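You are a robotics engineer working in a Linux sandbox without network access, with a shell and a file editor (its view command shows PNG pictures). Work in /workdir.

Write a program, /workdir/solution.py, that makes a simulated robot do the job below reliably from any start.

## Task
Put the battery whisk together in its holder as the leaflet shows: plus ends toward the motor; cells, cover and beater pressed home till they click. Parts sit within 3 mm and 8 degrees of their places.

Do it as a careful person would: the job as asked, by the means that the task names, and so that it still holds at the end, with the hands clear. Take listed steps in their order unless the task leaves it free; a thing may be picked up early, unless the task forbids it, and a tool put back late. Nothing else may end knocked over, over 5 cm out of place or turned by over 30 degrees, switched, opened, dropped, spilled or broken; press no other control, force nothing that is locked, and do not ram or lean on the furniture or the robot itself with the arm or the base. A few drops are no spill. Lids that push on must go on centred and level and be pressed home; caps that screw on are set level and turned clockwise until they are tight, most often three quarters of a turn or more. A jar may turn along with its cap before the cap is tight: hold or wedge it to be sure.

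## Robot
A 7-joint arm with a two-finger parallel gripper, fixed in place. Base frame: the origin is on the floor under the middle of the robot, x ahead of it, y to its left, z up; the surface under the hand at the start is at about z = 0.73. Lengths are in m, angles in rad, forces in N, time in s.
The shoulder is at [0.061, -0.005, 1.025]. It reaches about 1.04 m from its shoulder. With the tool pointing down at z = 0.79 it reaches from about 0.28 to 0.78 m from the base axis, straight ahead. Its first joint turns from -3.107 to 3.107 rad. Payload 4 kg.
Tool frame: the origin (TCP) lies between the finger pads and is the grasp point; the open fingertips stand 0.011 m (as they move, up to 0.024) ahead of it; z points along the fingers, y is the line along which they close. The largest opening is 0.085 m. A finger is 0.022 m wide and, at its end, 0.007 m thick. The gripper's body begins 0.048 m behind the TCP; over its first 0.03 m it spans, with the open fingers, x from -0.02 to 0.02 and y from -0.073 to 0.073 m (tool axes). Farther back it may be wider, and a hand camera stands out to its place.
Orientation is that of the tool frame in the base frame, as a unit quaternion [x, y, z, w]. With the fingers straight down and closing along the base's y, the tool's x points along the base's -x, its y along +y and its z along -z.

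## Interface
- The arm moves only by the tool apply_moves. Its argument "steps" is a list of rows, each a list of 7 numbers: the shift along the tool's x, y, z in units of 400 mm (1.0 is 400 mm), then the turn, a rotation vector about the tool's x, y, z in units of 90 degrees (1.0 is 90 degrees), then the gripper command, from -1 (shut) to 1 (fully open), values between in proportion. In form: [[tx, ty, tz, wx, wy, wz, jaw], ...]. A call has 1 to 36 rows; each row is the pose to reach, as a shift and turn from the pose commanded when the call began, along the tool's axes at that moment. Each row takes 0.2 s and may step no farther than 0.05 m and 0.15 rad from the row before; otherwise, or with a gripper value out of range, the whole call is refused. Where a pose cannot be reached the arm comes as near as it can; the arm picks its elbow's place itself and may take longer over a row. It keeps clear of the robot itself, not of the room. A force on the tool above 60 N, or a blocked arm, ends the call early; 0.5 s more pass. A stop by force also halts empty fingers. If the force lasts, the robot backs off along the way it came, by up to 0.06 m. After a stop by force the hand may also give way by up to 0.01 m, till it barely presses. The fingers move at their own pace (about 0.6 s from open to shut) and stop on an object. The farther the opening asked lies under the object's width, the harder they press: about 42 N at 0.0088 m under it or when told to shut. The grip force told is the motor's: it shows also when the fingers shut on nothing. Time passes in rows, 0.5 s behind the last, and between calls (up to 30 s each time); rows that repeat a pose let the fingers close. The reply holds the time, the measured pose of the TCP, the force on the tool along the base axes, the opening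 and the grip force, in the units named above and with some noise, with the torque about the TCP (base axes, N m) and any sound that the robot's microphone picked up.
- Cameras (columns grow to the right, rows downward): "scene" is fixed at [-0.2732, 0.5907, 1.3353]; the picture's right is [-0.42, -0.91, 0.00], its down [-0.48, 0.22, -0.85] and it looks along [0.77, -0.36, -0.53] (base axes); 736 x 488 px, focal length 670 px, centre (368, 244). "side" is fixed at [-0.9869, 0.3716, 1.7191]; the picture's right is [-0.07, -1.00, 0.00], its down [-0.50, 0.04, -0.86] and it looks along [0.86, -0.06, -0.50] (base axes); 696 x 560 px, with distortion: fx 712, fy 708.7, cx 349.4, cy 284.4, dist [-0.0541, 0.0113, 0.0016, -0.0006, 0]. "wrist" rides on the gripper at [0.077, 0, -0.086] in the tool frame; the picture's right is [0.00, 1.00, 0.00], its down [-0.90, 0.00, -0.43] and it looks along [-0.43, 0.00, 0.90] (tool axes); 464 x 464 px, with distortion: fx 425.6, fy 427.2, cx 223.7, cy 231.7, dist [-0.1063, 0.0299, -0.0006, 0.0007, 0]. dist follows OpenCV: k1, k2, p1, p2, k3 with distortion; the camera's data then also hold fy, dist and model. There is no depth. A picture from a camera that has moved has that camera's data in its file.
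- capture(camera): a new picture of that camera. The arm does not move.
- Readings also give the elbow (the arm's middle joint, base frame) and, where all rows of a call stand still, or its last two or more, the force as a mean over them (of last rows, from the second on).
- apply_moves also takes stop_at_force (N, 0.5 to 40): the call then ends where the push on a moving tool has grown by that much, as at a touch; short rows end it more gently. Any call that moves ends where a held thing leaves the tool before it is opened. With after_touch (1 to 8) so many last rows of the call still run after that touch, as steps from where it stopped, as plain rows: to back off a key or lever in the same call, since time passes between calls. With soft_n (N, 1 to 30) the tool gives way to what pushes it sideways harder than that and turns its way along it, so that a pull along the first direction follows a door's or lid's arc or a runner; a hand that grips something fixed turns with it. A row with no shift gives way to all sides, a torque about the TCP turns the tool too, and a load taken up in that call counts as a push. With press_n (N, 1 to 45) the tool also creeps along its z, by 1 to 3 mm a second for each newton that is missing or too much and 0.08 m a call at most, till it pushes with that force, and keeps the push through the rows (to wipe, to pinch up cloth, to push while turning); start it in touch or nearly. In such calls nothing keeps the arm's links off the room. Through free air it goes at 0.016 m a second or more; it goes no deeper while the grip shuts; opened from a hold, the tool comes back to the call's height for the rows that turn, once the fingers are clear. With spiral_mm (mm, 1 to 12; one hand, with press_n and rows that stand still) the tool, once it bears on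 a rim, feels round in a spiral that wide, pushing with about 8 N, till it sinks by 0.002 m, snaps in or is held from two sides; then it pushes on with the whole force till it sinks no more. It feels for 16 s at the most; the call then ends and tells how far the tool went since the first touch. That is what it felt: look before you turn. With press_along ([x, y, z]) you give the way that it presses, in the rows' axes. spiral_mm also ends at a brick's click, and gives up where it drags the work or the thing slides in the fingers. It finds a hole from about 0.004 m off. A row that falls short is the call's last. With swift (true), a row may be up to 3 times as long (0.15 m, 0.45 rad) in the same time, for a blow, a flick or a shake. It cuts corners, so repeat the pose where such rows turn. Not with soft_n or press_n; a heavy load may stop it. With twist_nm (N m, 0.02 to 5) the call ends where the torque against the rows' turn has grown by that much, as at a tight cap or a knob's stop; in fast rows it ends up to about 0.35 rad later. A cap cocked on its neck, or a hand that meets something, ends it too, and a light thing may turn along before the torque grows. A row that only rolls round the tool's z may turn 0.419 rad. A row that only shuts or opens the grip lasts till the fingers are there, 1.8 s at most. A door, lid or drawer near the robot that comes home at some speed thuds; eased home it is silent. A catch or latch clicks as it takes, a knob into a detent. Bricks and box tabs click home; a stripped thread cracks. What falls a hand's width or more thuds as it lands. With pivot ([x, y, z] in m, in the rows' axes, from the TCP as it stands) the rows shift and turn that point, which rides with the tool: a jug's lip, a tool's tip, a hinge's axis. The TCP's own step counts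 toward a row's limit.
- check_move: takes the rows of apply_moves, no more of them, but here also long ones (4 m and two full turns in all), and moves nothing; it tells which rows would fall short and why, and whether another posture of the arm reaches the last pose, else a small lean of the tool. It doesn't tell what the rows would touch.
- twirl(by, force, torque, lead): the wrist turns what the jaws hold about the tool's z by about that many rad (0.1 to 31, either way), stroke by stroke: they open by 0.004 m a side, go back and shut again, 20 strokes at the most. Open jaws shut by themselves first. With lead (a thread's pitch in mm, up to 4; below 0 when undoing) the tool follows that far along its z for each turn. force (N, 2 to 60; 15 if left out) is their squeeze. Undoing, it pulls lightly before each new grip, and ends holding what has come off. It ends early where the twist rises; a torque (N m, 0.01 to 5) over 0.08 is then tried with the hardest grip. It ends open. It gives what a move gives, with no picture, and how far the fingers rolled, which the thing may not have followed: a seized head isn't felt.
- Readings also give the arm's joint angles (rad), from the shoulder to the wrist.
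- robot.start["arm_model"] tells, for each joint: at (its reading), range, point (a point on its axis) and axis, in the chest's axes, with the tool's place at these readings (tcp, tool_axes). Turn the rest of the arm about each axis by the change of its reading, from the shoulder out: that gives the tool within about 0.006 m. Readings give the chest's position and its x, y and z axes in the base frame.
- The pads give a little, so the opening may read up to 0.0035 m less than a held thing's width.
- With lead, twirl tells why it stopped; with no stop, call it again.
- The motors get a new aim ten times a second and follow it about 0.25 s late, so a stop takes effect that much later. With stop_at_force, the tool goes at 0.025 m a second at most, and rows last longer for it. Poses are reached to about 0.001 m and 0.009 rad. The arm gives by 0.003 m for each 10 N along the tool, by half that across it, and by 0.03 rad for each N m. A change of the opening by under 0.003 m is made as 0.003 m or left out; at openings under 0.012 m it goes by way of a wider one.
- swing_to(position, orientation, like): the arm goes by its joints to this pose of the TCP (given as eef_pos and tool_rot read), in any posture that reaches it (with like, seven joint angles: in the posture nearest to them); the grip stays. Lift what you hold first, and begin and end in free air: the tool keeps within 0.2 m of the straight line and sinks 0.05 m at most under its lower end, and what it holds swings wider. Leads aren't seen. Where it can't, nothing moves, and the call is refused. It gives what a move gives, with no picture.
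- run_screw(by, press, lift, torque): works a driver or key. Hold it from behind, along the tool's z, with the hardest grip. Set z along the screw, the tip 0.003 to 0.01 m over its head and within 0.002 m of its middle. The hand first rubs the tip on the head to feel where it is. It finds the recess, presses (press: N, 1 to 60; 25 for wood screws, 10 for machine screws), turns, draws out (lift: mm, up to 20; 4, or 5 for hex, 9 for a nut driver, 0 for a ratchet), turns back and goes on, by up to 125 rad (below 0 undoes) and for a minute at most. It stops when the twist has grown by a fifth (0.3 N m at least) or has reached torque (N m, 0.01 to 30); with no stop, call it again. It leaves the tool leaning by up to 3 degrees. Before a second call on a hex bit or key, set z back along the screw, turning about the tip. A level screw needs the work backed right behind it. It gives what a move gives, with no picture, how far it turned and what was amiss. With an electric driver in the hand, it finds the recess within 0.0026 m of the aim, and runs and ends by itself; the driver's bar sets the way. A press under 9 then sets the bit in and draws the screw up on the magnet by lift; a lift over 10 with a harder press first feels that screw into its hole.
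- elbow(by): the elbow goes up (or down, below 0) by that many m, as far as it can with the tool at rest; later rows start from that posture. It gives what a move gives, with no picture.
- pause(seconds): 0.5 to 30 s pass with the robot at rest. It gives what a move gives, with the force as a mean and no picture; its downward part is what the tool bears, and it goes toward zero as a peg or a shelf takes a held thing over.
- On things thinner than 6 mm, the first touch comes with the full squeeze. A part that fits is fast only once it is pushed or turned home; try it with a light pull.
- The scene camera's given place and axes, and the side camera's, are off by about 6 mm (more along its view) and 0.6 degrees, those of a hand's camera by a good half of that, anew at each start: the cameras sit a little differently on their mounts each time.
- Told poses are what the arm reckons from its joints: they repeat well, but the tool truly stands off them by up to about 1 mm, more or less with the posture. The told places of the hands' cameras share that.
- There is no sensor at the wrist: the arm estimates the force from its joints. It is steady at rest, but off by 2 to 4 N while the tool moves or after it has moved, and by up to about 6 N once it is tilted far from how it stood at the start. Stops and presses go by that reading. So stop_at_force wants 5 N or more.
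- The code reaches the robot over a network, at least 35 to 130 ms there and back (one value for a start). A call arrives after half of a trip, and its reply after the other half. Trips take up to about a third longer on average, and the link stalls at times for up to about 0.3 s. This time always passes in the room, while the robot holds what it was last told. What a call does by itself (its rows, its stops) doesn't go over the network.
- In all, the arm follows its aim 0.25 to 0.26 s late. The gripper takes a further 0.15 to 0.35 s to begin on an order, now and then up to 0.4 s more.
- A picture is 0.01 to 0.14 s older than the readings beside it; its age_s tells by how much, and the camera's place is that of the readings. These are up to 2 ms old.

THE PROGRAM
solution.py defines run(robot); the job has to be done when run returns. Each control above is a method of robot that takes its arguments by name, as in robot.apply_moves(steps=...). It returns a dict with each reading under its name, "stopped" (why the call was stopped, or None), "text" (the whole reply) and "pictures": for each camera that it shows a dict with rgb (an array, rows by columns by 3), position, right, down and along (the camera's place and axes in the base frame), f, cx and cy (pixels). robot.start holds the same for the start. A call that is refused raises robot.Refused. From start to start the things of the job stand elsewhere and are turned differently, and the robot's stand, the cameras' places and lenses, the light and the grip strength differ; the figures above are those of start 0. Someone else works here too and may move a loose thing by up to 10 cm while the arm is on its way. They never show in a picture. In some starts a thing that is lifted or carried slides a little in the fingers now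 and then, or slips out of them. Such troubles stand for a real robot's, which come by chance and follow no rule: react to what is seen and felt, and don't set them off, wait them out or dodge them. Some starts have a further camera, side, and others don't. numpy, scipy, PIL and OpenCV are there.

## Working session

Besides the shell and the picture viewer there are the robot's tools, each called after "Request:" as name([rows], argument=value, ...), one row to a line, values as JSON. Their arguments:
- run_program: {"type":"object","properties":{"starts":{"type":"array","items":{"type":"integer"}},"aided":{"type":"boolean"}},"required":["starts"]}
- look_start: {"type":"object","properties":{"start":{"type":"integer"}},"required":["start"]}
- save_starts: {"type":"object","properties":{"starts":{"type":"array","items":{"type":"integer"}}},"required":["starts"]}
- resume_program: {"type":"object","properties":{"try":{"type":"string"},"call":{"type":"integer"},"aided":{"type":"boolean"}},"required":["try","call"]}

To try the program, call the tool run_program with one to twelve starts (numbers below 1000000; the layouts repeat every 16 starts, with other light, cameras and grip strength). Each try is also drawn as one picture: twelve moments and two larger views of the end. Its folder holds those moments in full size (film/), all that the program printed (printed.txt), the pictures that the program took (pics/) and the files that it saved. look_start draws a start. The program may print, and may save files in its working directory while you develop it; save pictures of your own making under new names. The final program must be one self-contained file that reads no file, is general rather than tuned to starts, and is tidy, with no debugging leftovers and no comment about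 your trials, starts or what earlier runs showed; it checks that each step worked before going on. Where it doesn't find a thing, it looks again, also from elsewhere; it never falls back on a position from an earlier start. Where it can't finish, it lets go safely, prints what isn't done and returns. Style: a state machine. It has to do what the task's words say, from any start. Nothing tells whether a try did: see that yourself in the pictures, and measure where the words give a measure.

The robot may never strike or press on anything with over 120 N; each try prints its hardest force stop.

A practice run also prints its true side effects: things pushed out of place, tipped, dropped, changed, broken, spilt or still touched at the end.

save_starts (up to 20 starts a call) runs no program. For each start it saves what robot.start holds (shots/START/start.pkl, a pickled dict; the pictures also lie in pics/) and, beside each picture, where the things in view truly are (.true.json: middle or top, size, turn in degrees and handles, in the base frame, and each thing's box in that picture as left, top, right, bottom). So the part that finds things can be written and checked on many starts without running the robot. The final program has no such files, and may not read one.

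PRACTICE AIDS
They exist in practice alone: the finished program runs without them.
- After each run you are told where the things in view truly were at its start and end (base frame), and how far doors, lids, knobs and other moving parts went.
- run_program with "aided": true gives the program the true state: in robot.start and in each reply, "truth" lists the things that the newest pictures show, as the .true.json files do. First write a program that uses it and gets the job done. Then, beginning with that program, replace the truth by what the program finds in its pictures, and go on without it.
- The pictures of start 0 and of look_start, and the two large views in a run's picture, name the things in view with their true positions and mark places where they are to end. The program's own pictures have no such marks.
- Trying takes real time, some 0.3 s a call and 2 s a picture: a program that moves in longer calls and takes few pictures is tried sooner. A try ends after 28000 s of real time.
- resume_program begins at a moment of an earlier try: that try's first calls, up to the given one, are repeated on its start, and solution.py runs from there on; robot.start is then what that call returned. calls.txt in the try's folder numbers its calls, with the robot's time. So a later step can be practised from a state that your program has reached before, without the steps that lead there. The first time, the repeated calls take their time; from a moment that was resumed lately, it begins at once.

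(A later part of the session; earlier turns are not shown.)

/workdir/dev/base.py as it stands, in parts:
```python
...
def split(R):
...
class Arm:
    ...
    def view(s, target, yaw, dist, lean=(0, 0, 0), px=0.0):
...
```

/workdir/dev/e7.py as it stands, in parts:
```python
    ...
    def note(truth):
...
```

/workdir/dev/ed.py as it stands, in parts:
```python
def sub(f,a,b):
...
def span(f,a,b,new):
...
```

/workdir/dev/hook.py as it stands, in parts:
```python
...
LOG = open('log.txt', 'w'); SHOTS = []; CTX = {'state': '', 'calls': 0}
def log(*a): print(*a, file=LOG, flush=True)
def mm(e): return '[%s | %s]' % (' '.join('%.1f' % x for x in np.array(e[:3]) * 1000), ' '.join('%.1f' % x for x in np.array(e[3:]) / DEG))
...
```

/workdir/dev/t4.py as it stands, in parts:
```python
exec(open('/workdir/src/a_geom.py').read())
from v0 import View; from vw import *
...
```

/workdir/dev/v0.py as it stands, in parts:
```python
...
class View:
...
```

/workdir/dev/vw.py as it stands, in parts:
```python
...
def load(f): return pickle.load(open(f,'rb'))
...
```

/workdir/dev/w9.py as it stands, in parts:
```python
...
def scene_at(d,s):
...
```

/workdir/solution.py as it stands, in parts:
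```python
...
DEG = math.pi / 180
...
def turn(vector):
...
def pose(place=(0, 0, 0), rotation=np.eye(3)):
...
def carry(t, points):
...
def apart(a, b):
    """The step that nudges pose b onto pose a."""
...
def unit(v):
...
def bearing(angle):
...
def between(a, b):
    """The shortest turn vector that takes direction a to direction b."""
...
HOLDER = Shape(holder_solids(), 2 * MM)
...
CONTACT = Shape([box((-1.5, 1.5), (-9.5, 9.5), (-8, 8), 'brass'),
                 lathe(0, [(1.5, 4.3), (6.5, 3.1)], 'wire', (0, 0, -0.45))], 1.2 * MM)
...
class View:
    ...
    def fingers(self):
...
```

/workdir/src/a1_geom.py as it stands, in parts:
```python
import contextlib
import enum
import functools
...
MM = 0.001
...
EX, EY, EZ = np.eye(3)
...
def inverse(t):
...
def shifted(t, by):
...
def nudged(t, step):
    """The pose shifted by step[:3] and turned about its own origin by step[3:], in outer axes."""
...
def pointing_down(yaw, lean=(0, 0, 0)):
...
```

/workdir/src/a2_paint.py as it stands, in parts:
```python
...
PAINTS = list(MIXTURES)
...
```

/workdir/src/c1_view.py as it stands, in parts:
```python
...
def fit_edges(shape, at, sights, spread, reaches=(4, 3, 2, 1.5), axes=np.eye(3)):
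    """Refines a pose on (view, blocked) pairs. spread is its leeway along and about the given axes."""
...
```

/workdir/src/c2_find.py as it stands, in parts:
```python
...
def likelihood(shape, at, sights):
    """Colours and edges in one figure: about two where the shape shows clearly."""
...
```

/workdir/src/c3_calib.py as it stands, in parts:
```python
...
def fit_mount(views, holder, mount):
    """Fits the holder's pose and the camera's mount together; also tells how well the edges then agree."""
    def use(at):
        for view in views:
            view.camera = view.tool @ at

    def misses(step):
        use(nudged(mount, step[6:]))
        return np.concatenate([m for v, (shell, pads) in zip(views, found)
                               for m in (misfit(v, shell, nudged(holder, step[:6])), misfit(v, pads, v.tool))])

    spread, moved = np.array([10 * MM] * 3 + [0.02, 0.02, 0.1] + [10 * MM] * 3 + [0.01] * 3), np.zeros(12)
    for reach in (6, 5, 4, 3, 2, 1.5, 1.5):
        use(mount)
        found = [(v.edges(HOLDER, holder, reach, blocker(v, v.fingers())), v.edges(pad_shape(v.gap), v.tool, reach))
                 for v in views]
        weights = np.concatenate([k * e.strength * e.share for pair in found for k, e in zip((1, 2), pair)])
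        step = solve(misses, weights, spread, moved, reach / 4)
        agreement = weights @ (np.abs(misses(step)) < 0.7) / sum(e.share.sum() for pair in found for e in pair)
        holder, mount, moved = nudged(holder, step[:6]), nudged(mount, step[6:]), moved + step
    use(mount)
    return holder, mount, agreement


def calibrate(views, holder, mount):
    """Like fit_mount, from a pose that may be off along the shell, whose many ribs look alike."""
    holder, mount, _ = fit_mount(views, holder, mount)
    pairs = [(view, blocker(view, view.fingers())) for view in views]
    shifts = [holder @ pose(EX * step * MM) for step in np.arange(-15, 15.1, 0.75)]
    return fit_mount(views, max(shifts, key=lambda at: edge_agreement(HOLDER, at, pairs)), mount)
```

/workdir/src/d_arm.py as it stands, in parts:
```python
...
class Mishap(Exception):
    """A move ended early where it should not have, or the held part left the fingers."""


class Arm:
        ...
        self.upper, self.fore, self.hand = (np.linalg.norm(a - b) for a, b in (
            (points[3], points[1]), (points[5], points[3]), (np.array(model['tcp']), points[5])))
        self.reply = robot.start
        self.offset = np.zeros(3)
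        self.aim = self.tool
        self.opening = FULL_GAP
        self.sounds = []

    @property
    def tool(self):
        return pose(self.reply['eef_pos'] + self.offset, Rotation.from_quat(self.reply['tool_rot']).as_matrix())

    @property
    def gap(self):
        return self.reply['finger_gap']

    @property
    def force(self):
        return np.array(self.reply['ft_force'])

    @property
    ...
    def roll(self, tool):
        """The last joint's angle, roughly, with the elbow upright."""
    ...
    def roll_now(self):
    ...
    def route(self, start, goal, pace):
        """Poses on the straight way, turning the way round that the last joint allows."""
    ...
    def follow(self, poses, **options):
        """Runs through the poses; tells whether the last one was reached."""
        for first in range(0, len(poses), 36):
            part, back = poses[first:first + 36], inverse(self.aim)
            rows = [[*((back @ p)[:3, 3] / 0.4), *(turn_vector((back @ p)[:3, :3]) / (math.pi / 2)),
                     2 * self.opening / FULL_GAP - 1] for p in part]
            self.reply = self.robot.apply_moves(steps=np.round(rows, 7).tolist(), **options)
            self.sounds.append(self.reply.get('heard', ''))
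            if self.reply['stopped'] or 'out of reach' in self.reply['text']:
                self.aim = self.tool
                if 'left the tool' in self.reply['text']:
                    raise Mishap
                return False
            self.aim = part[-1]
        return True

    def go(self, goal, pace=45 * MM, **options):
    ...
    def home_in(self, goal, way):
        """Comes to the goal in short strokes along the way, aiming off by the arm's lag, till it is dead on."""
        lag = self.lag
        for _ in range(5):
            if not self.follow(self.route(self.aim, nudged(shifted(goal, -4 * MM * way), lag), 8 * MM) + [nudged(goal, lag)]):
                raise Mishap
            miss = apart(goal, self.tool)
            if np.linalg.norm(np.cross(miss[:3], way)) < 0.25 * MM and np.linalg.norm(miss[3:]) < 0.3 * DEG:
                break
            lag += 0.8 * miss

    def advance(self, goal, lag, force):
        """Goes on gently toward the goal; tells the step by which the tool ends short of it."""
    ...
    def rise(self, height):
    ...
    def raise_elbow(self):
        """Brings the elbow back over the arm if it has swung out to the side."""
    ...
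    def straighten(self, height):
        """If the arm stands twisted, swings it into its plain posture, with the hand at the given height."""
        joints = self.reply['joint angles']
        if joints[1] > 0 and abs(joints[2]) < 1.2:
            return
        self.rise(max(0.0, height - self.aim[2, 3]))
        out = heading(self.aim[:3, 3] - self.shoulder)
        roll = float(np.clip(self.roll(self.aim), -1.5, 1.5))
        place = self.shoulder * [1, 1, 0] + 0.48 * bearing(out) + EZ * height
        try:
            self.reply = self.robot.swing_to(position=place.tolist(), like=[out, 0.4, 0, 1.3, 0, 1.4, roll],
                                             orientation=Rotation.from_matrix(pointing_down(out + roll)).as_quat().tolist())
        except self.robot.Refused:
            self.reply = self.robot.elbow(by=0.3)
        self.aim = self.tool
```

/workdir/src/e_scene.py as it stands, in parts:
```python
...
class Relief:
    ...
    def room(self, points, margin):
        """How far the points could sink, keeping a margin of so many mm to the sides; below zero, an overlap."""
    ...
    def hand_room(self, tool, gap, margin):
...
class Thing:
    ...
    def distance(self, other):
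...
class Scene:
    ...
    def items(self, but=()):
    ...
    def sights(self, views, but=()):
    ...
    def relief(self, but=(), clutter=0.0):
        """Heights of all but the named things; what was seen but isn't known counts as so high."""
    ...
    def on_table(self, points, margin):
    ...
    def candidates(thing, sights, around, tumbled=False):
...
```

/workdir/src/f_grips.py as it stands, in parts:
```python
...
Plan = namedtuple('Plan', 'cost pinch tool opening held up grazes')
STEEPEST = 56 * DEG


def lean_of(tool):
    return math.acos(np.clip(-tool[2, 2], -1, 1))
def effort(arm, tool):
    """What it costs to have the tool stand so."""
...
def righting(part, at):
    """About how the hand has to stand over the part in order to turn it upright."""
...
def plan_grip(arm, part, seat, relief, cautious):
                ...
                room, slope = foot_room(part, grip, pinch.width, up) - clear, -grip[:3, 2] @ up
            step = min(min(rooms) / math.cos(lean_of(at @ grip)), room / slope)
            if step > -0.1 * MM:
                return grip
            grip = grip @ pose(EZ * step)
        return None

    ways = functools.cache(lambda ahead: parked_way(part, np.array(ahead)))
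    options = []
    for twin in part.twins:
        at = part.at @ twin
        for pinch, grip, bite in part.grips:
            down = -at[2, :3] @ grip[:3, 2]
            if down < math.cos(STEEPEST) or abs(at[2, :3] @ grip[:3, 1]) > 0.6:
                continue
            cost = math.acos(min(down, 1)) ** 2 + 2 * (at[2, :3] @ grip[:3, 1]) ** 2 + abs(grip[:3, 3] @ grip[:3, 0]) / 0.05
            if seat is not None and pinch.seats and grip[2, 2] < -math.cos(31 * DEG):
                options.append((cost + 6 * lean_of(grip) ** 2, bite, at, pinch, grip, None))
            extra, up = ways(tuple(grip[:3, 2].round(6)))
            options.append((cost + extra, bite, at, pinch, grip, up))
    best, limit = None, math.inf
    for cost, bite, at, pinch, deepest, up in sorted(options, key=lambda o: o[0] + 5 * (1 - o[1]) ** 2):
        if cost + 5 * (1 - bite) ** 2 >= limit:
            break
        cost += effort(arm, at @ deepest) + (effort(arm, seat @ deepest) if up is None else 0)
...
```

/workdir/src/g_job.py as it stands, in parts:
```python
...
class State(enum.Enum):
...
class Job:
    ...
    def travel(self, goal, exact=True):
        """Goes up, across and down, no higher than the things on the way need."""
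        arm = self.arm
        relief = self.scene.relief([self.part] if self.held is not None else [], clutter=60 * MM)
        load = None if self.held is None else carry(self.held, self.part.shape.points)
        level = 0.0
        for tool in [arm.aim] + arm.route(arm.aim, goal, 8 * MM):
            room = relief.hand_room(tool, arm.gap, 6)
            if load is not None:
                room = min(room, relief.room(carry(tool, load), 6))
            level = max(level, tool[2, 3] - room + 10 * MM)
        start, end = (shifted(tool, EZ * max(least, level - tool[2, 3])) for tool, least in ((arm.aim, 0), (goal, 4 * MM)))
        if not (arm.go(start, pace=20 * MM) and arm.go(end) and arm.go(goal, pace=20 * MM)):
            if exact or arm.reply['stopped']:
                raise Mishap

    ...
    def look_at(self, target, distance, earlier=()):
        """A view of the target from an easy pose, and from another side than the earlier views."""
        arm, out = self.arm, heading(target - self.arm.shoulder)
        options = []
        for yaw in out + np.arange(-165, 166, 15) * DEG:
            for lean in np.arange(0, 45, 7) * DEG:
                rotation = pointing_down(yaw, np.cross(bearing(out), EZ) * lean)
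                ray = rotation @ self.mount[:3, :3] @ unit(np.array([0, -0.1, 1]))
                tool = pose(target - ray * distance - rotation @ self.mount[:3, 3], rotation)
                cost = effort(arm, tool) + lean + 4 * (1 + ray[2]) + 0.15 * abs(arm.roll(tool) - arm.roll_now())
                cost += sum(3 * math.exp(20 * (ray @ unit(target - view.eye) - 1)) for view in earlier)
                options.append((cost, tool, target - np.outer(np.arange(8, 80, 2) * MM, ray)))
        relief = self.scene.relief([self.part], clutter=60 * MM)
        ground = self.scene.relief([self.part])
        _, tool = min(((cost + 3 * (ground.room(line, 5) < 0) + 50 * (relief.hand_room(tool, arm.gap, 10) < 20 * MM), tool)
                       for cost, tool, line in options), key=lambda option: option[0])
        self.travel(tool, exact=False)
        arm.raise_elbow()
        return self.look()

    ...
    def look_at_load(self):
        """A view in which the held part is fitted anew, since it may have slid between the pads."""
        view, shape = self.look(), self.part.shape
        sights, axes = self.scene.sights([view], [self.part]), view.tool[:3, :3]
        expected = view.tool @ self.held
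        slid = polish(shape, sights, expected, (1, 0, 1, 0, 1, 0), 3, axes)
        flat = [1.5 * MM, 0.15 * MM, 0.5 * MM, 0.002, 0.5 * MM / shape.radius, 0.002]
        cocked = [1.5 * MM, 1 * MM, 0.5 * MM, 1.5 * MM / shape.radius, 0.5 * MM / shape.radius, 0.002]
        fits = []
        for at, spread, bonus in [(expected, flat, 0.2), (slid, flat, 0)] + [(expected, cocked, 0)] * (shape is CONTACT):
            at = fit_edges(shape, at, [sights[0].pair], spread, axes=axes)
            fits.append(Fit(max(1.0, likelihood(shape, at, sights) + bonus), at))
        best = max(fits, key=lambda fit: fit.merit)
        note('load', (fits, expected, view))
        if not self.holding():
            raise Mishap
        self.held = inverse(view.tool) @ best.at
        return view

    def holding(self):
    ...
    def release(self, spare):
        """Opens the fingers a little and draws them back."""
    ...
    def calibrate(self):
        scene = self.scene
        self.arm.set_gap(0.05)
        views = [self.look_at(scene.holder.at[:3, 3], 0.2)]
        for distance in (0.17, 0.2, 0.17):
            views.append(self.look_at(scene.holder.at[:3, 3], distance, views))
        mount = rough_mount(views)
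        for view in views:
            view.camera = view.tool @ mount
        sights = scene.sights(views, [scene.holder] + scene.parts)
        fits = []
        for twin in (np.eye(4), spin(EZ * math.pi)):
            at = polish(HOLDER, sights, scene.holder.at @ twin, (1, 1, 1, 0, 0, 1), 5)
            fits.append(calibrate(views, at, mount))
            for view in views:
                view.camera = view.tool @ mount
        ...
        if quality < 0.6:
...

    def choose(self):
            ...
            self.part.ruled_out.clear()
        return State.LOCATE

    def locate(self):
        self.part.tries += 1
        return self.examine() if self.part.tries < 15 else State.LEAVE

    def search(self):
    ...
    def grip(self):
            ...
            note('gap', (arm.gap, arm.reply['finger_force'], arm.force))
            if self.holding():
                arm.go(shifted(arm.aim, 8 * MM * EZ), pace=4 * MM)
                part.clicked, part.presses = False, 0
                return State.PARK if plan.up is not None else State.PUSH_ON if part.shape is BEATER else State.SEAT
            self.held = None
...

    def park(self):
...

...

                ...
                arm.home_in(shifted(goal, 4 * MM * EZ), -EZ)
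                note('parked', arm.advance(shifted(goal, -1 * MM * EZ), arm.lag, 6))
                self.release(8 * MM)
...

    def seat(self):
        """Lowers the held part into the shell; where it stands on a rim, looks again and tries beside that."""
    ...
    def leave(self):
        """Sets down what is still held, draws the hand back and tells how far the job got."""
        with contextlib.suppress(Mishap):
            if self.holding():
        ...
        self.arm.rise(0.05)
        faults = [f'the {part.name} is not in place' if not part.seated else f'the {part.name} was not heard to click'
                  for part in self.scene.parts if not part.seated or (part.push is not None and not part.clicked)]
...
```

```bash
cd /workdir && cat dev/shots.py | head -40; cat dev/w9.py | head -30; ./py dev/shots.py 2 022_84:42,45 022_86:44 025_99:41; grep -A28 'GRIP rear' runs/022_start84/log.txt
```

```text
"""shots.py cols run:indices ...  overlays the believed things (green) and the fit (cyan)"""
from w2 import *
SH={t.name:t.shape for sc in [Scene(whisk_parts())] for t in [sc.holder,sc.leaflet]+sc.props+sc.parts}
def draw(s,size=464,k=1,plain=False,text=''):
    v=View(s['pic'],s['mount'],s['gap']); items=[]
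    at=s.get('fit'); 
    if size==464: items=[(SH[n],T) for n,T in s['things'].items() if T is not None and not (n==s['part'] and (at is not None or s['held'] is not None))]
    if at is None and s['part']: at=s['things'][s['part']]
    if at is not None: items.append((SH[s['part']],at))
    return overlay(v,[] if plain else items,size,k,at[:3,3] if at is not None and size<464 else v.eye+v.camera[:3,2],text)
if __name__=='__main__':
    ims=[]; cols,size,k=(list(map(int,sys.argv[1].split(',')))+[464,1])[:3]
    for spec in sys.argv[2:]:
        run,idx=spec.split(':'); d=load(glob.glob(f'/workdir/runs/{run.replace("_","_start")}/data.pkl')[0])
        for i in eval(f'[{idx}]'): ims.append(draw(d['shots'][abs(i)],size,k,i<0,f"{run} {i} {d['shots'][abs(i)]['tag']}"))
    grid(ims,cols,'o')
"""re-run inspect on recorded locate/check pairs: w9.py runs tag [part]"""
from shots import *
def scene_at(d,s):
    sc=Scene(whisk_parts()); sc.table=s['table']; sc.outline=s['outline']
    for t in [sc.holder,sc.leaflet]+sc.props+sc.parts: t.at=s['things'][t.name]
    for p in sc.parts: p.seated=p.name in s['seated']
    return sc,next(p for p in sc.parts if p.name==s['part'])
if __name__=='__main__':
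  for run in sorted(glob.glob('/workdir/runs/'+sys.argv[1])):
    d=load(run+'/data.pkl'); S=d['shots']; k=0
    while k<len(S)-1:
        a,b=S[k:k+2]
        if a['tag']==b['tag']==sys.argv[2] and a['part']==b['part'] and (len(sys.argv)<4 or a['part'].startswith(sys.argv[3])):
            sc,p=scene_at(d,a); p.placed=a['tag']=='check'; V=[View(s['pic'],s['mount'],s['gap']) for s in (a,b)]
            at=sc.inspect(p,V,(p.middle,0.03+p.shape.radius)); F=sorted(NOTES['fits'],key=lambda f:-f.merit); p.at=F[0].at; o=p.offset(sc.holder.at@p.seat)
            r=[f.merit for f in F if np.linalg.norm(apart(p.nearest_twin(f.at,p.at[:3,:3]),p.at)[3:])>0.4]+[0]
            print(run[-11:],k,'%-14s'%p.name,at is not None,'%.2f rival %.2f'%(F[0].merit,r[0]),NOTES['each'],NOTES.pop('ends',''),(o[:3]*1000).round(1),(o[3:]/DEG).round(0)); k+=1
        k+=1
#200 s41 GRIP rear cell
   plan ('cost 0.24 width 14 open 30 lean 14', [-9.0, 0.0, 21.1], None, '', 'bite 1.00')
   hover [-0.1 -1.6 0.0 | -0.0 -0.0 0.0]
   arrived True [-0.3 0.4 -0.0 | -0.1 0.0 0.3]
   gap (0.014, 27.7, array([-2. , -0.5,  3.3]))
#208 s42 SEAT rear cell
   load 1.29 [0.6 0.0 0.2 | -0.0 0.6 0.0] 1.00 [-6.6 -0.0 7.7 | -0.0 -2.9 0.0] gap 0.0135
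   shell [-0.1 -0.2 0.0 | 0.0 0.0 0.0]
   sink 0.009 True [0.1 0.1 -0.1 | 0.1 0.2 0.1] [-3.1   0.82  1.19]
   sink 0.0035 True [0.6 0.6 3.7 | -0.0 -0.1 0.1] [-1.61  0.22  7.  ]
   load 1.27 [0.6 0.0 -0.4 | -0.0 -1.6 0.0] 1.00 [-5.4 0.1 2.2 | -0.0 8.0 -0.0] gap 0.0135
   shell [-0.4 0.1 -0.0 | 0.0 -0.0 -0.1]
   sink 0.009 True [-0.2 0.2 0.2 | -0.1 0.1 0.2] [-2.1  -0.49  0.5 ]
   sink 0.0035 True [0.9 0.9 3.2 | 0.3 -0.1 -0.4] [-0.71 -1.18  5.4 ]
   load 1.37 [0.1 -0.0 -0.2 | 0.0 -0.3 0.0] 1.00 [-5.5 0.0 2.0 | -0.0 9.9 -0.0] gap 0.0135
   shell [-0.2 0.2 -0.0 | 0.0 -0.0 -0.0]
   sink 0.009 True [0.0 -0.1 -0.3 | 0.3 0.2 0.1] [-1.09  2.3  -0.01]
   sink 0.0035 True [0.9 0.8 3.7 | 0.2 -0.1 -0.0] [-0.31  0.32  6.1 ]
   load 1.44 [0.1 -0.0 -0.2 | -0.0 0.0 0.0] 1.00 [-8.3 0.0 6.4 | -0.0 4.9 -0.0] gap 0.0135
   shell [0.0 0.4 0.0 | 0.0 -0.0 -0.1]
   sink 0.009 True [-0.1 -0.2 -0.6 | -0.3 0.1 0.0] [-3.    0.41  1.19]
   sink 0.0035 True [0.6 0.4 0.9 | 0.4 0.2 0.0] [-2.9   0.11  1.2 ]
#243 s46 PRESS rear cell
   press (20, array([-2.1, -1.2,  6.5]), np.float64(-0.0013697116492097372), [])
   #248 apply_moves None snap  [0.0539, 0.5763, 0.7929] [-1.1, -4.8, 19.3] [1.21, 1.03, -0.764, 1.316, 0.733, 1.079, 1.077]
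   press (30, array([-1.1, -4.8, 19.3]), np.float64(-0.0017697116492096931), ['snap'])
   press ('end', array([-1.1, -4.8, 19.3]), np.float64(-0.0017697116492096931), [])
#249 s46 CHECK rear cell
   fit 1.92 rival 1.28 at [-41.3  -0.    7. ] up [0.   0.03 1.  ] yaw 0
```

View /workdir/view/o.png

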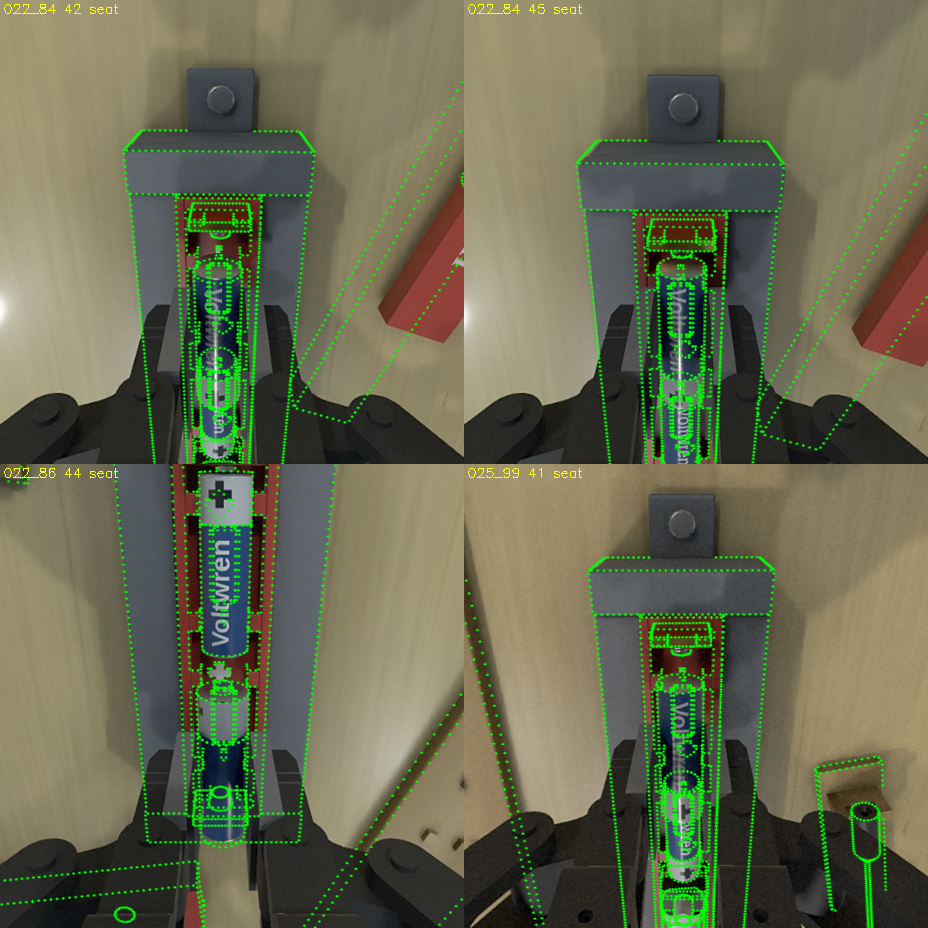

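```bash
cd /workdir && cat > dev/z8.py <<'EOF'
from w9 import *
# scan of slides in the pad plane
for run in sorted(glob.glob('/workdir/runs/'+sys.argv[1])):
    d=load(run+'/data.pkl'); base=np.zeros(3)
    for k,s in enumerate(d['shots']):
        if s['held'] is None or (len(sys.argv)>2 and sys.argv[2] not in s['part']): continue
        sc,p=scene_at(d,s); v=View(s['pic'],s['mount'],s['gap']); sights=sc.sights([v],[p]); axes=v.tool[:3,:3]
        e=v.tool@s['held']; shape=p.shape
        p.at=e; t=min([t for t in s['truth'] if t['name']==NAMES[p.name]],key=lambda t:np.linalg.norm(p.middle-t['centre']),default=None)
        def err(at):
            p.at=at; return ((t['centre']-p.middle)@axes*1000).round(1)
        flat = [1.5 * MM, 0.15 * MM, 0.5 * MM, 0.002, 0.5 * MM / shape.radius, 0.002]
        out=[]
        for dx,dz in [(0,0),(-5,0),(-2.5,0),(2.5,0),(5,0),(0,2.5),(0,5),(0,-2.5)]:
            at=fit_edges(shape,shifted(e,axes@[dx*MM,0,dz*MM]),[sights[0].pair],flat,axes=axes)
            out.append((likelihood(shape,at,sights),dx,dz,err(at)))
        b=max(out[1:],key=lambda o:o[0])
        print(run[-3:],k,'%-10s'%p.name[:10],'%.2f'%out[0][0],out[0][3],'| best other %+.2f'%(b[0]-out[0][0]),b[1:3],b[3])
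EOF
./py dev/z8.py '02[235]_*' cell
```

```text
t82 35 front cell 1.44 [ 0.5  0.4 -0.3] | best other -0.19 (0, -2.5) [-0.6  0.3  2.1]
t82 41 rear cell  1.29 [ 0.5  1.4 -0.5] | best other -0.10 (0, 2.5) [ 2.2  1.3 -2.9]
t84 36 front cell 1.48 [-0.8  0.9  0.1] | best other -0.07 (-2.5, 0) [-0.2  0.9  0.1]
t84 42 rear cell  1.09 [ 2.4 -0.7 -2.1] | best other -0.02 (2.5, 0) [ 1.5 -0.6 -1.6]
t84 43 rear cell  1.07 [ 1.5 -0.7 -1.4] | best other -0.08 (2.5, 0) [ 1.1 -0.7 -1.3]
t84 44 rear cell  1.17 [ 1.8 -0.9 -1.2] | best other -0.47 (5, 0) [-2.7 -0.9 -1.3]
t84 45 rear cell  1.24 [ 1.1 -1.1 -1.2] | best other -0.56 (5, 0) [-3.2 -1.1 -1.3]
t86 38 front cell 1.37 [ 1.8 -0.9 -0.9] | best other -0.16 (0, -2.5) [ 1.1 -0.9  1.6]
t86 44 rear cell  1.27 [-1.4  0.7  2.8] | best other +0.16 (0, 2.5) [-0.6  0.7  0.2]
t89 35 front cell 1.46 [ 1.  -0.2  0.3] | best other -0.26 (0, -2.5) [ 0.1 -0.3  2.6]
t89 41 rear cell  1.49 [-0.  -0.4  1. ] | best other -0.36 (0, -2.5) [-0.6 -0.4  3.2]
t90 46 front cell 1.43 [ 0.3 -0.2  0.5] | best other -0.19 (0, -2.5) [-0.3 -0.3  2.9]
t90 52 rear cell  1.38 [-0.7  0.3  1.5] | best other -0.38 (0, 2.5) [ 1.   0.2 -0.8]
t92 35 front cell 1.50 [0.6 0.5 0.5] | best other -0.24 (0, 2.5) [ 2.3  0.4 -1.8]
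t92 41 rear cell  1.39 [-0.   0.8 -0.1] | best other +0.11 (0, -2.5) [-1.3  0.8  1.6]
t80 45 front cell 1.36 [ 1.2 -0.8 -0.3] | best other -0.14 (0, 2.5) [ 3.  -0.7 -2.7]
t80 51 rear cell  1.39 [-1.   1.  -0.6] | best other -0.35 (0, -2.5) [-2.   0.9  1.9]
t81 46 front cell 1.40 [-1.8 -0.2 -0.1] | best other -0.35 (2.5, 0) [-3.2 -0.1  0.4]
t81 52 rear cell  1.38 [-1.6  0.3 -1.1] | best other -0.01 (0, -2.5) [-3.2  0.2  1. ]
t91 38 front cell 1.42 [ 0.9 -0.3 -1.4] | best other -0.01 (-2.5, 0) [ 1.  -0.3 -1.6]
t93 36 front cell 1.29 [ 0.2  1.1 -0.1] | best other -0.27 (0, -2.5) [-0.8  1.1  2.5]
t93 42 rear cell  1.32 [ 0.5 -0.6 -0.7] | best other -0.08 (0, -2.5) [-1.1 -0.6  1.4]
t94 47 front cell 1.36 [1.2 1.6 0.5] | best other -0.30 (0, -2.5) [0.4 1.6 3.1]
t94 53 rear cell  1.27 [ 0.1 -1.5 -1. ] | best other -0.04 (0, -2.5) [-1.1 -1.5  1.3]
t95 38 front cell 1.28 [ 0.3 -0.7 -0.5] | best other +0.38 (0, -2.5) [-1.1 -0.8  1.3]
t95 44 rear cell  1.22 [ 2.2 -1.2 -1.8] | best other +0.28 (0, -2.5) [ 0.3 -1.3  0.4]
101 35 front cell 1.41 [ 0.7 -0.4 -0.2] | best other +0.24 (0, -2.5) [-0.7 -0.4  1.6]
101 41 rear cell  1.35 [ 0.6 -0.1  0.6] | best other +0.31 (0, -2.5) [-0.8 -0.2  2.5]
103 42 front cell 1.30 [-0.6  0.4 -0.1] | best other -0.11 (0, -2.5) [-1.3  0.4  2.6]
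103 48 rear cell  1.46 [-0.4 -0.3 -0.6] | best other -0.31 (0, 2.5) [ 1.3 -0.4 -2.8]
104 38 front cell 1.43 [ 0.9 -1.   0.8] | best other -0.21 (0, -2.5) [ 0.2 -1.   3.3]
104 44 rear cell  1.43 [ 0.3  0.5 -0.8] | best other +0.01 (0, -2.5) [-1.2  0.5  1.4]
106 51 front cell 1.48 [ 0.3  0.3 -0.5] | best other -0.17 (0, -2.5) [-0.6  0.3  2. ]
106 57 rear cell  1.45 [-0.5 -0.4  0.6] | best other -0.29 (0, 2.5) [ 1.2 -0.3 -1.9]
107 35 front cell 1.53 [ 0.9  0.8 -0.1] | best other -0.37 (0, -2.5) [0.3 0.8 2.3]
107 44 rear cell  1.50 [ 0.7  0.7 -0.2] | best other -0.35 (0, 2.5) [ 2.4  0.6 -2.6]
t99 35 front cell 1.44 [-1.5 -0.1 -0.1] | best other -0.12 (0, -2.5) [-2.  -0.1  2.7]
t99 41 rear cell  1.38 [ 1.6 -0.6  0. ] | best other +0.36 (0, -2.5) [ 0.2 -0.6  2. ]
```

```bash
cd /workdir && cp -r src dev/src_025 && cat dev/ed.py && cat > dev/e1.py <<'EOF'
from ed import *
A,C3,D,E,F,G=['/workdir/src/'+n for n in ('a1_geom.py','c3_calib.py','d_arm.py','e_scene.py','f_grips.py','g_job.py')]
def rep(f,a,b):
    s=open(f).read(); assert s.count(a)==1,(f,a,s.count(a)); open(f,'w').write(s.replace(a,b))
rep(A,'import contextlib\n','''"""Puts the battery whisk together in its holder.

The wrist camera finds the holder and the parts by fitting models of them to its pictures. A state machine (Job)
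then takes the parts in the leaflet's order: it looks closely, grips, seats, presses till the part clicks, and
looks again to check the part before it goes on to the next.
"""
import contextlib
''')
rep(C3,"agreement = weights @","quality = weights @")
rep(C3,"return holder, mount, agreement","return holder, mount, quality")
rep(C3,'def calibrate(views, holder, mount):','def best_mount(views, holder, mount):')
rep(G,'fits.append(calibrate(views, at, mount))','fits.append(best_mount(views, at, mount))')
rep(D,'''            part, back = poses[first:first + 36], inverse(self.aim)
''','''            batch, back = poses[first:first + 36], inverse(self.aim)
''')
rep(D,"for p in part]","for p in batch]")
rep(D,"self.aim = part[-1]","self.aim = batch[-1]")
rep(D,'''            if not self.follow(self.route(self.aim, nudged(shifted(goal, -4 * MM * way), lag), 8 * MM) + [nudged(goal, lag)]):
''','''            run_up = self.route(self.aim, nudged(shifted(goal, -4 * MM * way), lag), 8 * MM)
            if not self.follow(run_up + [nudged(goal, lag)]):
''')
rep(D,'''        try:
            self.reply = self.robot.swing_to(position=place.tolist(), like=[out, 0.4, 0, 1.3, 0, 1.4, roll],
                                             orientation=Rotation.from_matrix(pointing_down(out + roll)).as_quat().tolist())
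''','''        orientation = Rotation.from_matrix(pointing_down(out + roll)).as_quat()
        try:
            self.reply = self.robot.swing_to(position=place.tolist(), orientation=orientation.tolist(),
                                             like=[out, 0.4, 0, 1.3, 0, 1.4, roll])
''')
rep(G,"note('parked', arm.advance(shifted(goal, -1 * MM * EZ), arm.lag, 6))","arm.advance(shifted(goal, -1 * MM * EZ), arm.lag, 6)")
EOF
./py dev/e1.py; awk 'length>120 {print FILENAME": "FNR": "$0}' src/*.py | grep -v "note("
```

```text
def sub(f,a,b):
    s=open(f).read(); assert s.count(a)==1,(f,a,s.count(a)); open(f,'w').write(s.replace(a,b))
def span(f,a,b,new):
    s=open(f).read(); i=s.index(a); j=s.index(b,i) if b else len(s); open(f,'w').write(s[:i]+new+s[j:])
src/a2_paint.py: 15:     'white': [(.6, .13, -.38, .02, .17, .06, .02), (.3, -.4, -.28, .01, .27, .12, .02), (.1, 0, -.28, .12, .3, .08, .1)],
src/c2_find.py: 91:             sums[:, :-1] = [np.bincount(paint[y, x], w, len(PAINTS)) for w in (self.gain[paint[y, x], y, x] / 100, None)]
src/e_scene.py: 149:                 found = self.candidates(thing, sights, site)[:2] + self.candidates(thing, sights, site, tumbled=True)[:2]
src/e_scene.py: 165:         for rough in self.candidates(self.leaflet, self.sights(views, [self.leaflet]), (self.holder.at[:3, 3], 0.45))[:4]:
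src/f_grips.py: 26:             for slide in step * np.arange(round((across.min() - 5 * MM) / step), round((across.max() + 5 * MM) / step) + 1):
src/f_grips.py: 162:             cost = math.acos(min(down, 1)) ** 2 + 2 * (at[2, :3] @ grip[:3, 1]) ** 2 + abs(grip[:3, 3] @ grip[:3, 0]) / 0.05
src/f_grips.py: 172:         cost += sum(np.linalg.norm(apart(at @ deepest, tool) / np.repeat([12 * MM, 20 * DEG], 3)) < 1 for tool in part.tried)
src/f_grips.py: 173:         for (spare, margin, extra), grazes in itertools.product(((8, 3, 0), (4.5, 2, 0.6), (2.2, 1, 1.8)), (False, True)):
src/g_job.py: 42:         start, end = (shifted(tool, EZ * max(least, level - tool[2, 3])) for tool, least in ((arm.aim, 0), (goal, 4 * MM)))
src/g_job.py: 64:         _, tool = min(((cost + 3 * (ground.room(line, 5) < 0) + 50 * (relief.hand_room(tool, arm.gap, 10) < 20 * MM), tool)
src/g_job.py: 95:         if (far < 2.5 * MM and turned < 7 * DEG and (part.push is None or part.presses > 2)) or (far < 6 * MM and part.clicked):
src/g_job.py: 113:         for at, spread, bonus in [(expected, flat, 0.2), (slid, flat, 0)] + [(expected, cocked, 0)] * (shape is CONTACT):
src/g_job.py: 124:         return self.held is not None and -min(3.5 * MM, self.plan.pinch.width / 2) < self.arm.gap - self.plan.pinch.width < 3 * MM
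src/g_job.py: 143:         shell = fit_edges(HOLDER, self.scene.holder.at, [(view, blocked)], [1 * MM, 1 * MM, 0.1 * MM, 1e-4, 1e-4, 0.002])
src/g_job.py: 280:             near = [p for p in scene.parts if p is not part and not p.seated and p.at is not None and part.distance(p) < 30 * MM]
src/g_job.py: 286:         self.travel(plan.tool @ pose(-(np.ptp(carry(plan.held, part.shape.corners)[:, 2]).clip(0, 25 * MM) + 12 * MM) * EZ))
src/g_job.py: 319:         spots = [s for s in spots[scene.on_table(spots, part.shape.radius + 50 * MM)] if relief.room(s[None], 30) > -1e-6]
src/g_job.py: 321:         poses = [pose(spot + foot, turn(EZ * yaw * DEG) @ turn(between(up, EZ))) for spot in spots for yaw in range(0, 360, 30)]
src/g_job.py: 329:             if (relief.room(carry(at, part.shape.points), 25) > 0 and relief.hand_room(righting(part, at), 40 * MM, 6) > 0
src/g_job.py: 427:                 self.arm.go(shifted(self.arm.aim, (self.scene.table - self.arm.aim[2, 3]) * EZ), pace=5 * MM, stop_at_force=6)
```

```bash
cd /workdir && cat > dev/e2.py <<'EOF'
from ed import *
P,C2,D,E,F,G=['/workdir/src/'+n for n in ('a2_paint.py','c2_find.py','d_arm.py','e_scene.py','f_grips.py','g_job.py')]
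sub(P,"(.3, -.4, -.28, .01, .27, .12, .02), (.1, 0, -.28, .12, .3, .08, .1)],","(.3, -.4, -.28, .01, .27, .12, .02),\n              (.1, 0, -.28, .12, .3, .08, .1)],")
sub(C2,'''            sums[:, :-1] = [np.bincount(paint[y, x], w, len(PAINTS)) for w in (self.gain[paint[y, x], y, x] / 100, None)]
''','''            gains = self.gain[paint[y, x], y, x] / 100
            sums[:, :-1] = [np.bincount(paint[y, x], weights, len(PAINTS)) for weights in (gains, None)]
''')
sub(E,'''                found = self.candidates(thing, sights, site)[:2] + self.candidates(thing, sights, site, tumbled=True)[:2]
''','''                found = [at for tumbled in (False, True) for at in self.candidates(thing, sights, site, tumbled)[:2]]
''')
sub(E,'''        for rough in self.candidates(self.leaflet, self.sights(views, [self.leaflet]), (self.holder.at[:3, 3], 0.45))[:4]:
''','''        around = (self.holder.at[:3, 3], 0.45)
        for rough in self.candidates(self.leaflet, self.sights(views, [self.leaflet]), around)[:4]:
''')
sub(F,'''            for slide in step * np.arange(round((across.min() - 5 * MM) / step), round((across.max() + 5 * MM) / step) + 1):
''','''            first, last = round((across.min() - 5 * MM) / step), round((across.max() + 5 * MM) / step)
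            for slide in step * np.arange(first, last + 1):
''')
sub(F,'''            down = -at[2, :3] @ grip[:3, 2]
            if down < math.cos(STEEPEST) or abs(at[2, :3] @ grip[:3, 1]) > 0.6:
                continue
            cost = math.acos(min(down, 1)) ** 2 + 2 * (at[2, :3] @ grip[:3, 1]) ** 2 + abs(grip[:3, 3] @ grip[:3, 0]) / 0.05
''','''            down, askew = -at[2, :3] @ grip[:3, 2], at[2, :3] @ grip[:3, 1]
            if down < math.cos(STEEPEST) or abs(askew) > 0.6:
                continue
            cost = math.acos(min(down, 1)) ** 2 + 2 * askew ** 2 + abs(grip[:3, 3] @ grip[:3, 0]) / 0.05
''')
sub(F,'''        cost += sum(np.linalg.norm(apart(at @ deepest, tool) / np.repeat([12 * MM, 20 * DEG], 3)) < 1 for tool in part.tried)
        for (spare, margin, extra), grazes in itertools.product(((8, 3, 0), (4.5, 2, 0.6), (2.2, 1, 1.8)), (False, True)):
''','''        cost += sum(np.linalg.norm(apart(at @ deepest, tool) / SAME_GRIP) < 1 for tool in part.tried)
        for (spare, margin, extra), grazes in itertools.product(OPENINGS, (False, True)):
''')
sub(F,'''STEEPEST = 56 * DEG
''','''STEEPEST = 56 * DEG
SAME_GRIP = np.repeat([12 * MM, 20 * DEG], 3)
OPENINGS = ((8, 3, 0), (4.5, 2, 0.6), (2.2, 1, 1.8))  # mm to spare inside and outside each finger, and the cost
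''')
sub(G,'''        start, end = (shifted(tool, EZ * max(least, level - tool[2, 3])) for tool, least in ((arm.aim, 0), (goal, 4 * MM)))
''','''        start = shifted(arm.aim, EZ * max(0.0, level - arm.aim[2, 3]))
        end = shifted(goal, EZ * max(4 * MM, level - goal[2, 3]))
''')
span(G,'''        options = []
        for yaw in out''','''        arm.raise_elbow()''','''        relief, ground = self.scene.relief([self.part], clutter=60 * MM), self.scene.relief([self.part])
        options = []
        for yaw in out + np.arange(-165, 166, 15) * DEG:
            for lean in np.arange(0, 45, 7) * DEG:
                rotation = pointing_down(yaw, np.cross(bearing(out), EZ) * lean)
                ray = rotation @ self.mount[:3, :3] @ unit(np.array([0, -0.1, 1]))
                tool = pose(target - ray * distance - rotation @ self.mount[:3, 3], rotation)
                hidden = ground.room(target - np.outer(np.arange(8, 80, 2) * MM, ray), 5) < 0
                cramped = relief.hand_room(tool, arm.gap, 10) < 20 * MM
                cost = effort(arm, tool) + lean + 4 * (1 + ray[2]) + 0.15 * abs(arm.roll(tool) - arm.roll_now())
                cost += sum(3 * math.exp(20 * (ray @ unit(target - view.eye) - 1)) for view in earlier)
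                options.append((cost + 3 * hidden + 50 * cramped, tool))
        self.travel(min(options, key=lambda option: option[0])[1], exact=False)
''')
sub(G,'''        if (far < 2.5 * MM and turned < 7 * DEG and (part.push is None or part.presses > 2)) or (far < 6 * MM and part.clicked):
''','''        in_place = far < 2.5 * MM and turned < 7 * DEG
        if (in_place and (part.push is None or part.presses > 2)) or (far < 6 * MM and part.clicked):
''')
sub(G,'''        fits = []
        for at, spread, bonus in [(expected, flat, 0.2), (slid, flat, 0)] + [(expected, cocked, 0)] * (shape is CONTACT):
''','''        guesses = [(expected, flat, 0.2), (slid, flat, 0)] + ([(expected, cocked, 0)] if shape is CONTACT else [])
        fits = []
        for at, spread, bonus in guesses:
''')
sub(G,'''        return self.held is not None and -min(3.5 * MM, self.plan.pinch.width / 2) < self.arm.gap - self.plan.pinch.width < 3 * MM
''','''        """Whether the fingers stand as far apart as the gripped part is wide."""
        if self.held is None:
            return False
        width = self.plan.pinch.width
        return -min(3.5 * MM, width / 2) < self.arm.gap - width < 3 * MM
''')
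sub(G,'''        shell = fit_edges(HOLDER, self.scene.holder.at, [(view, blocked)], [1 * MM, 1 * MM, 0.1 * MM, 1e-4, 1e-4, 0.002])
''','''        spread = [1 * MM, 1 * MM, 0.1 * MM, 1e-4, 1e-4, 0.002]
        shell = fit_edges(HOLDER, self.scene.holder.at, [(view, blocked)], spread)
''')
sub(G,'''            near = [p for p in scene.parts if p is not part and not p.seated and p.at is not None and part.distance(p) < 30 * MM]
            self.part = min(near, key=lambda p: p.tries, default=part)
''','''            loose = [p for p in scene.parts if p is not part and not p.seated and p.at is not None]
            self.part = min((p for p in loose if part.distance(p) < 30 * MM), key=lambda p: p.tries, default=part)
''')
sub(G,'''        self.travel(plan.tool @ pose(-(np.ptp(carry(plan.held, part.shape.corners)[:, 2]).clip(0, 25 * MM) + 12 * MM) * EZ))
''','''        stand_off = min(np.ptp(carry(plan.held, part.shape.corners)[:, 2]), 25 * MM) + 12 * MM
        self.travel(plan.tool @ pose(-stand_off * EZ))
''')
sub(G,'''        spots = [s for s in spots[scene.on_table(spots, part.shape.radius + 50 * MM)] if relief.room(s[None], 30) > -1e-6]
''','''        spots = spots[scene.on_table(spots, part.shape.radius + 50 * MM)]
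''')
sub(G,'''        poses = [pose(spot + foot, turn(EZ * yaw * DEG) @ turn(between(up, EZ))) for spot in spots for yaw in range(0, 360, 30)]
''','''        poses = [pose(spot + foot, turn(EZ * yaw * DEG) @ turn(between(up, EZ)))
                 for spot in spots if relief.room(spot[None], 30) > -1e-6 for yaw in range(0, 360, 30)]
''')
sub(G,'''            if (relief.room(carry(at, part.shape.points), 25) > 0 and relief.hand_room(righting(part, at), 40 * MM, 6) > 0
''','''            if (relief.room(carry(at, part.shape.points), 25) > 0
                    and relief.hand_room(righting(part, at), 40 * MM, 6) > 0
''')
span(G,'''        with contextlib.suppress(Mishap):''','''        faults =''','''        arm = self.arm
        with contextlib.suppress(Mishap):
            if self.holding():
                arm.go(shifted(arm.aim, (self.scene.table - arm.aim[2, 3]) * EZ), pace=5 * MM, stop_at_force=6)
                self.release(6 * MM)
        with contextlib.suppress(Mishap):
            arm.rise(0.05)
''')
# a refused move counts as a mishap
sub(D,'''            self.reply = self.robot.apply_moves(steps=np.round(rows, 7).tolist(), **options)
''','''            try:
                self.reply = self.robot.apply_moves(steps=np.round(rows, 7).tolist(), **options)
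            except self.robot.Refused as refusal:
                raise Mishap from refusal
''')
sub(D,'"""A move ended early where it should not have, or the held part left the fingers."""','"""A move was refused or ended early where it should not have, or the held part left the fingers."""')
# state docstrings
for name,doc in dict(
    find_holder='Looks over the table, in a widening sweep, till two views agree on the holder.',
    survey='Takes overlapping views of the table round the holder.',
    take_stock='Places the leaflet, the rests and the loose parts from the survey.',
    calibrate="Fits the holder's exact pose and the camera's place on the hand to close views.",
    choose="Takes up the first part, in the leaflet's order, that is not yet in place.",
    locate='Looks closely at the part where it was last seen.',
    search='Looks for a missing part from farther off; failing that, the whole table is surveyed again.',
    grip='Takes the part, if it still lies there; where the fingers have no room, turns to a neighbour first.',
    check='Looks closely at the part in its seat.').items():
    sub(G,f'    def {name}(self):\n',f'    def {name}(self):\n        """{doc}"""\n')
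sub(G,'''        if self.holding():
            return State.PARK
        if self.held is not None:
''','''        if self.held is not None and not self.holding():
            print(f'The {part.name} has left the fingers; looking for it.')
''')
sub(G,'''            return State.LOCATE
        arm.straighten(self.scene.table + 0.39)
''','''            return State.LOCATE
        print('A move fell short; getting clear.')
        if self.held is not None:
            return State.PARK
        arm.straighten(self.scene.table + 0.39)
''')
EOF
./py dev/e2.py; awk 'length>120 {print FILENAME": "FNR": "$0}' src/*.py | grep -v "note("
cat > mkfinal <<'EOF'
#!/bin/bash
cat src/*.py | grep -v '^ *note(' > solution.py && python3 -m py_compile solution.py
EOF
chmod +x mkfinal; ./mkfinal; grep -n "note\b" solution.py; python3 -m pyflakes solution.py 2>&1 | head; wc -l solution.py; sed -n '/def recover/,$p' solution.py
```

```text
python3.13: No module named pyflakes
1806 solution.py
    def recover(self):
        """Gets clear after a stop or a lost part."""
        arm, part = self.arm, self.part
        arm.rise(30 * MM)
        if self.held is not None and not self.holding():
            print(f'The {part.name} has left the fingers; looking for it.')
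            part.at, part.placed, self.held = self.fallen(), False, None
            part.ruled_out.clear()
            return State.LOCATE
        print('A move fell short; getting clear.')
        if self.held is not None:
            return State.PARK
        arm.straighten(self.scene.table + 0.39)
        return State.SURVEY if self.calibrated else State.FIND_HOLDER

    def leave(self):
        """Sets down what is still held, draws the hand back and tells how far the job got."""
        arm = self.arm
        with contextlib.suppress(Mishap):
            if self.holding():
                arm.go(shifted(arm.aim, (self.scene.table - arm.aim[2, 3]) * EZ), pace=5 * MM, stop_at_force=6)
                self.release(6 * MM)
        with contextlib.suppress(Mishap):
            arm.rise(0.05)
        faults = [f'the {part.name} is not in place' if not part.seated else f'the {part.name} was not heard to click'
                  for part in self.scene.parts if not part.seated or (part.push is not None and not part.clicked)]
        print('Not done: ' + '; '.join(faults) + '.' if faults else 'The whisk is put together.')
        return State.DONE


def run(robot):
    Job(robot).run()
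```

```bash
cd /workdir && cat > dev/unused.py <<'EOF'
import ast,re,collections
src=open('/workdir/solution.py').read(); t=ast.parse(src)
loads=collections.Counter(n.id for n in ast.walk(t) if isinstance(n,ast.Name) and isinstance(n.ctx,ast.Load))
attrs=collections.Counter(n.attr for n in ast.walk(t) if isinstance(n,ast.Attribute) and isinstance(n.ctx,ast.Load))
for n in t.body:
    names=[]
    if isinstance(n,(ast.FunctionDef,ast.ClassDef)): names=[n.name]
    if isinstance(n,ast.Assign): names=[x.id for tg in n.targets for x in ast.walk(tg) if isinstance(x,ast.Name)]
    if isinstance(n,(ast.Import,ast.ImportFrom)): names=[a.asname or a.name for a in n.names]
    for k in names:
        if not loads[k]: print('unused top',k)
    if isinstance(n,ast.ClassDef):
        for m in n.body:
            if isinstance(m,ast.FunctionDef) and not attrs[m.name] and not m.name.startswith('__'): print('unused method',n.name,m.name)
for n in ast.walk(t):
    if isinstance(n,ast.Attribute) and isinstance(n.ctx,ast.Store) and not attrs[n.attr]: print('unused attr',n.attr,n.lineno)
    if isinstance(n,ast.FunctionDef):
        st={x.id for x in ast.walk(n) if isinstance(x,ast.Name) and isinstance(x.ctx,ast.Store)}|{a.arg for a in n.args.args}
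        ld={x.id for x in ast.walk(n) if isinstance(x,ast.Name) and isinstance(x.ctx,ast.Load)}
        if st-ld-{'_','self'}: print('unused local',n.name,st-ld-{'_','self'})
print([l for l in src.split('\n') if re.search(r'open\(|truth|pickle|start \d|trial',l)])
EOF
python3 dev/unused.py
```

```text
unused method Arm force
unused method Job find_holder
unused method Job survey
unused method Job calibrate
unused method Job choose
unused method Job locate
unused method Job search
unused method Job grip
unused method Job park
unused method Job press
unused method Job push_on
unused method Job check
unused method Job recover
unused method Job leave
unused top run
['    """Improves poses by random trials. leeway scales the steps along and about the given axes."""']
```

```bash
cd /workdir && cat > dev/e3.py <<'EOF'
from ed import *
sub('/workdir/src/d_arm.py','''    @property
    def force(self):
        return np.array(self.reply['ft_force'])

''','')
sub('/workdir/src/c2_find.py','by random trials. leeway scales the steps along','by random steps, which leeway scales along')
sub('/workdir/dev/hook.py',"def log(*a):","Arm.force = property(lambda self: np.array(self.reply['ft_force']))\ndef log(*a):")
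EOF
./py dev/e3.py && ./mkfinal && python3 dev/unused.py | grep -v "method Job" ; cp solution.py dev/final_v1.py; md5sum solution.py
```

```text
unused top run
[]
f5c8c080cb02b66bdc2fc62530608d0f  solution.py
```

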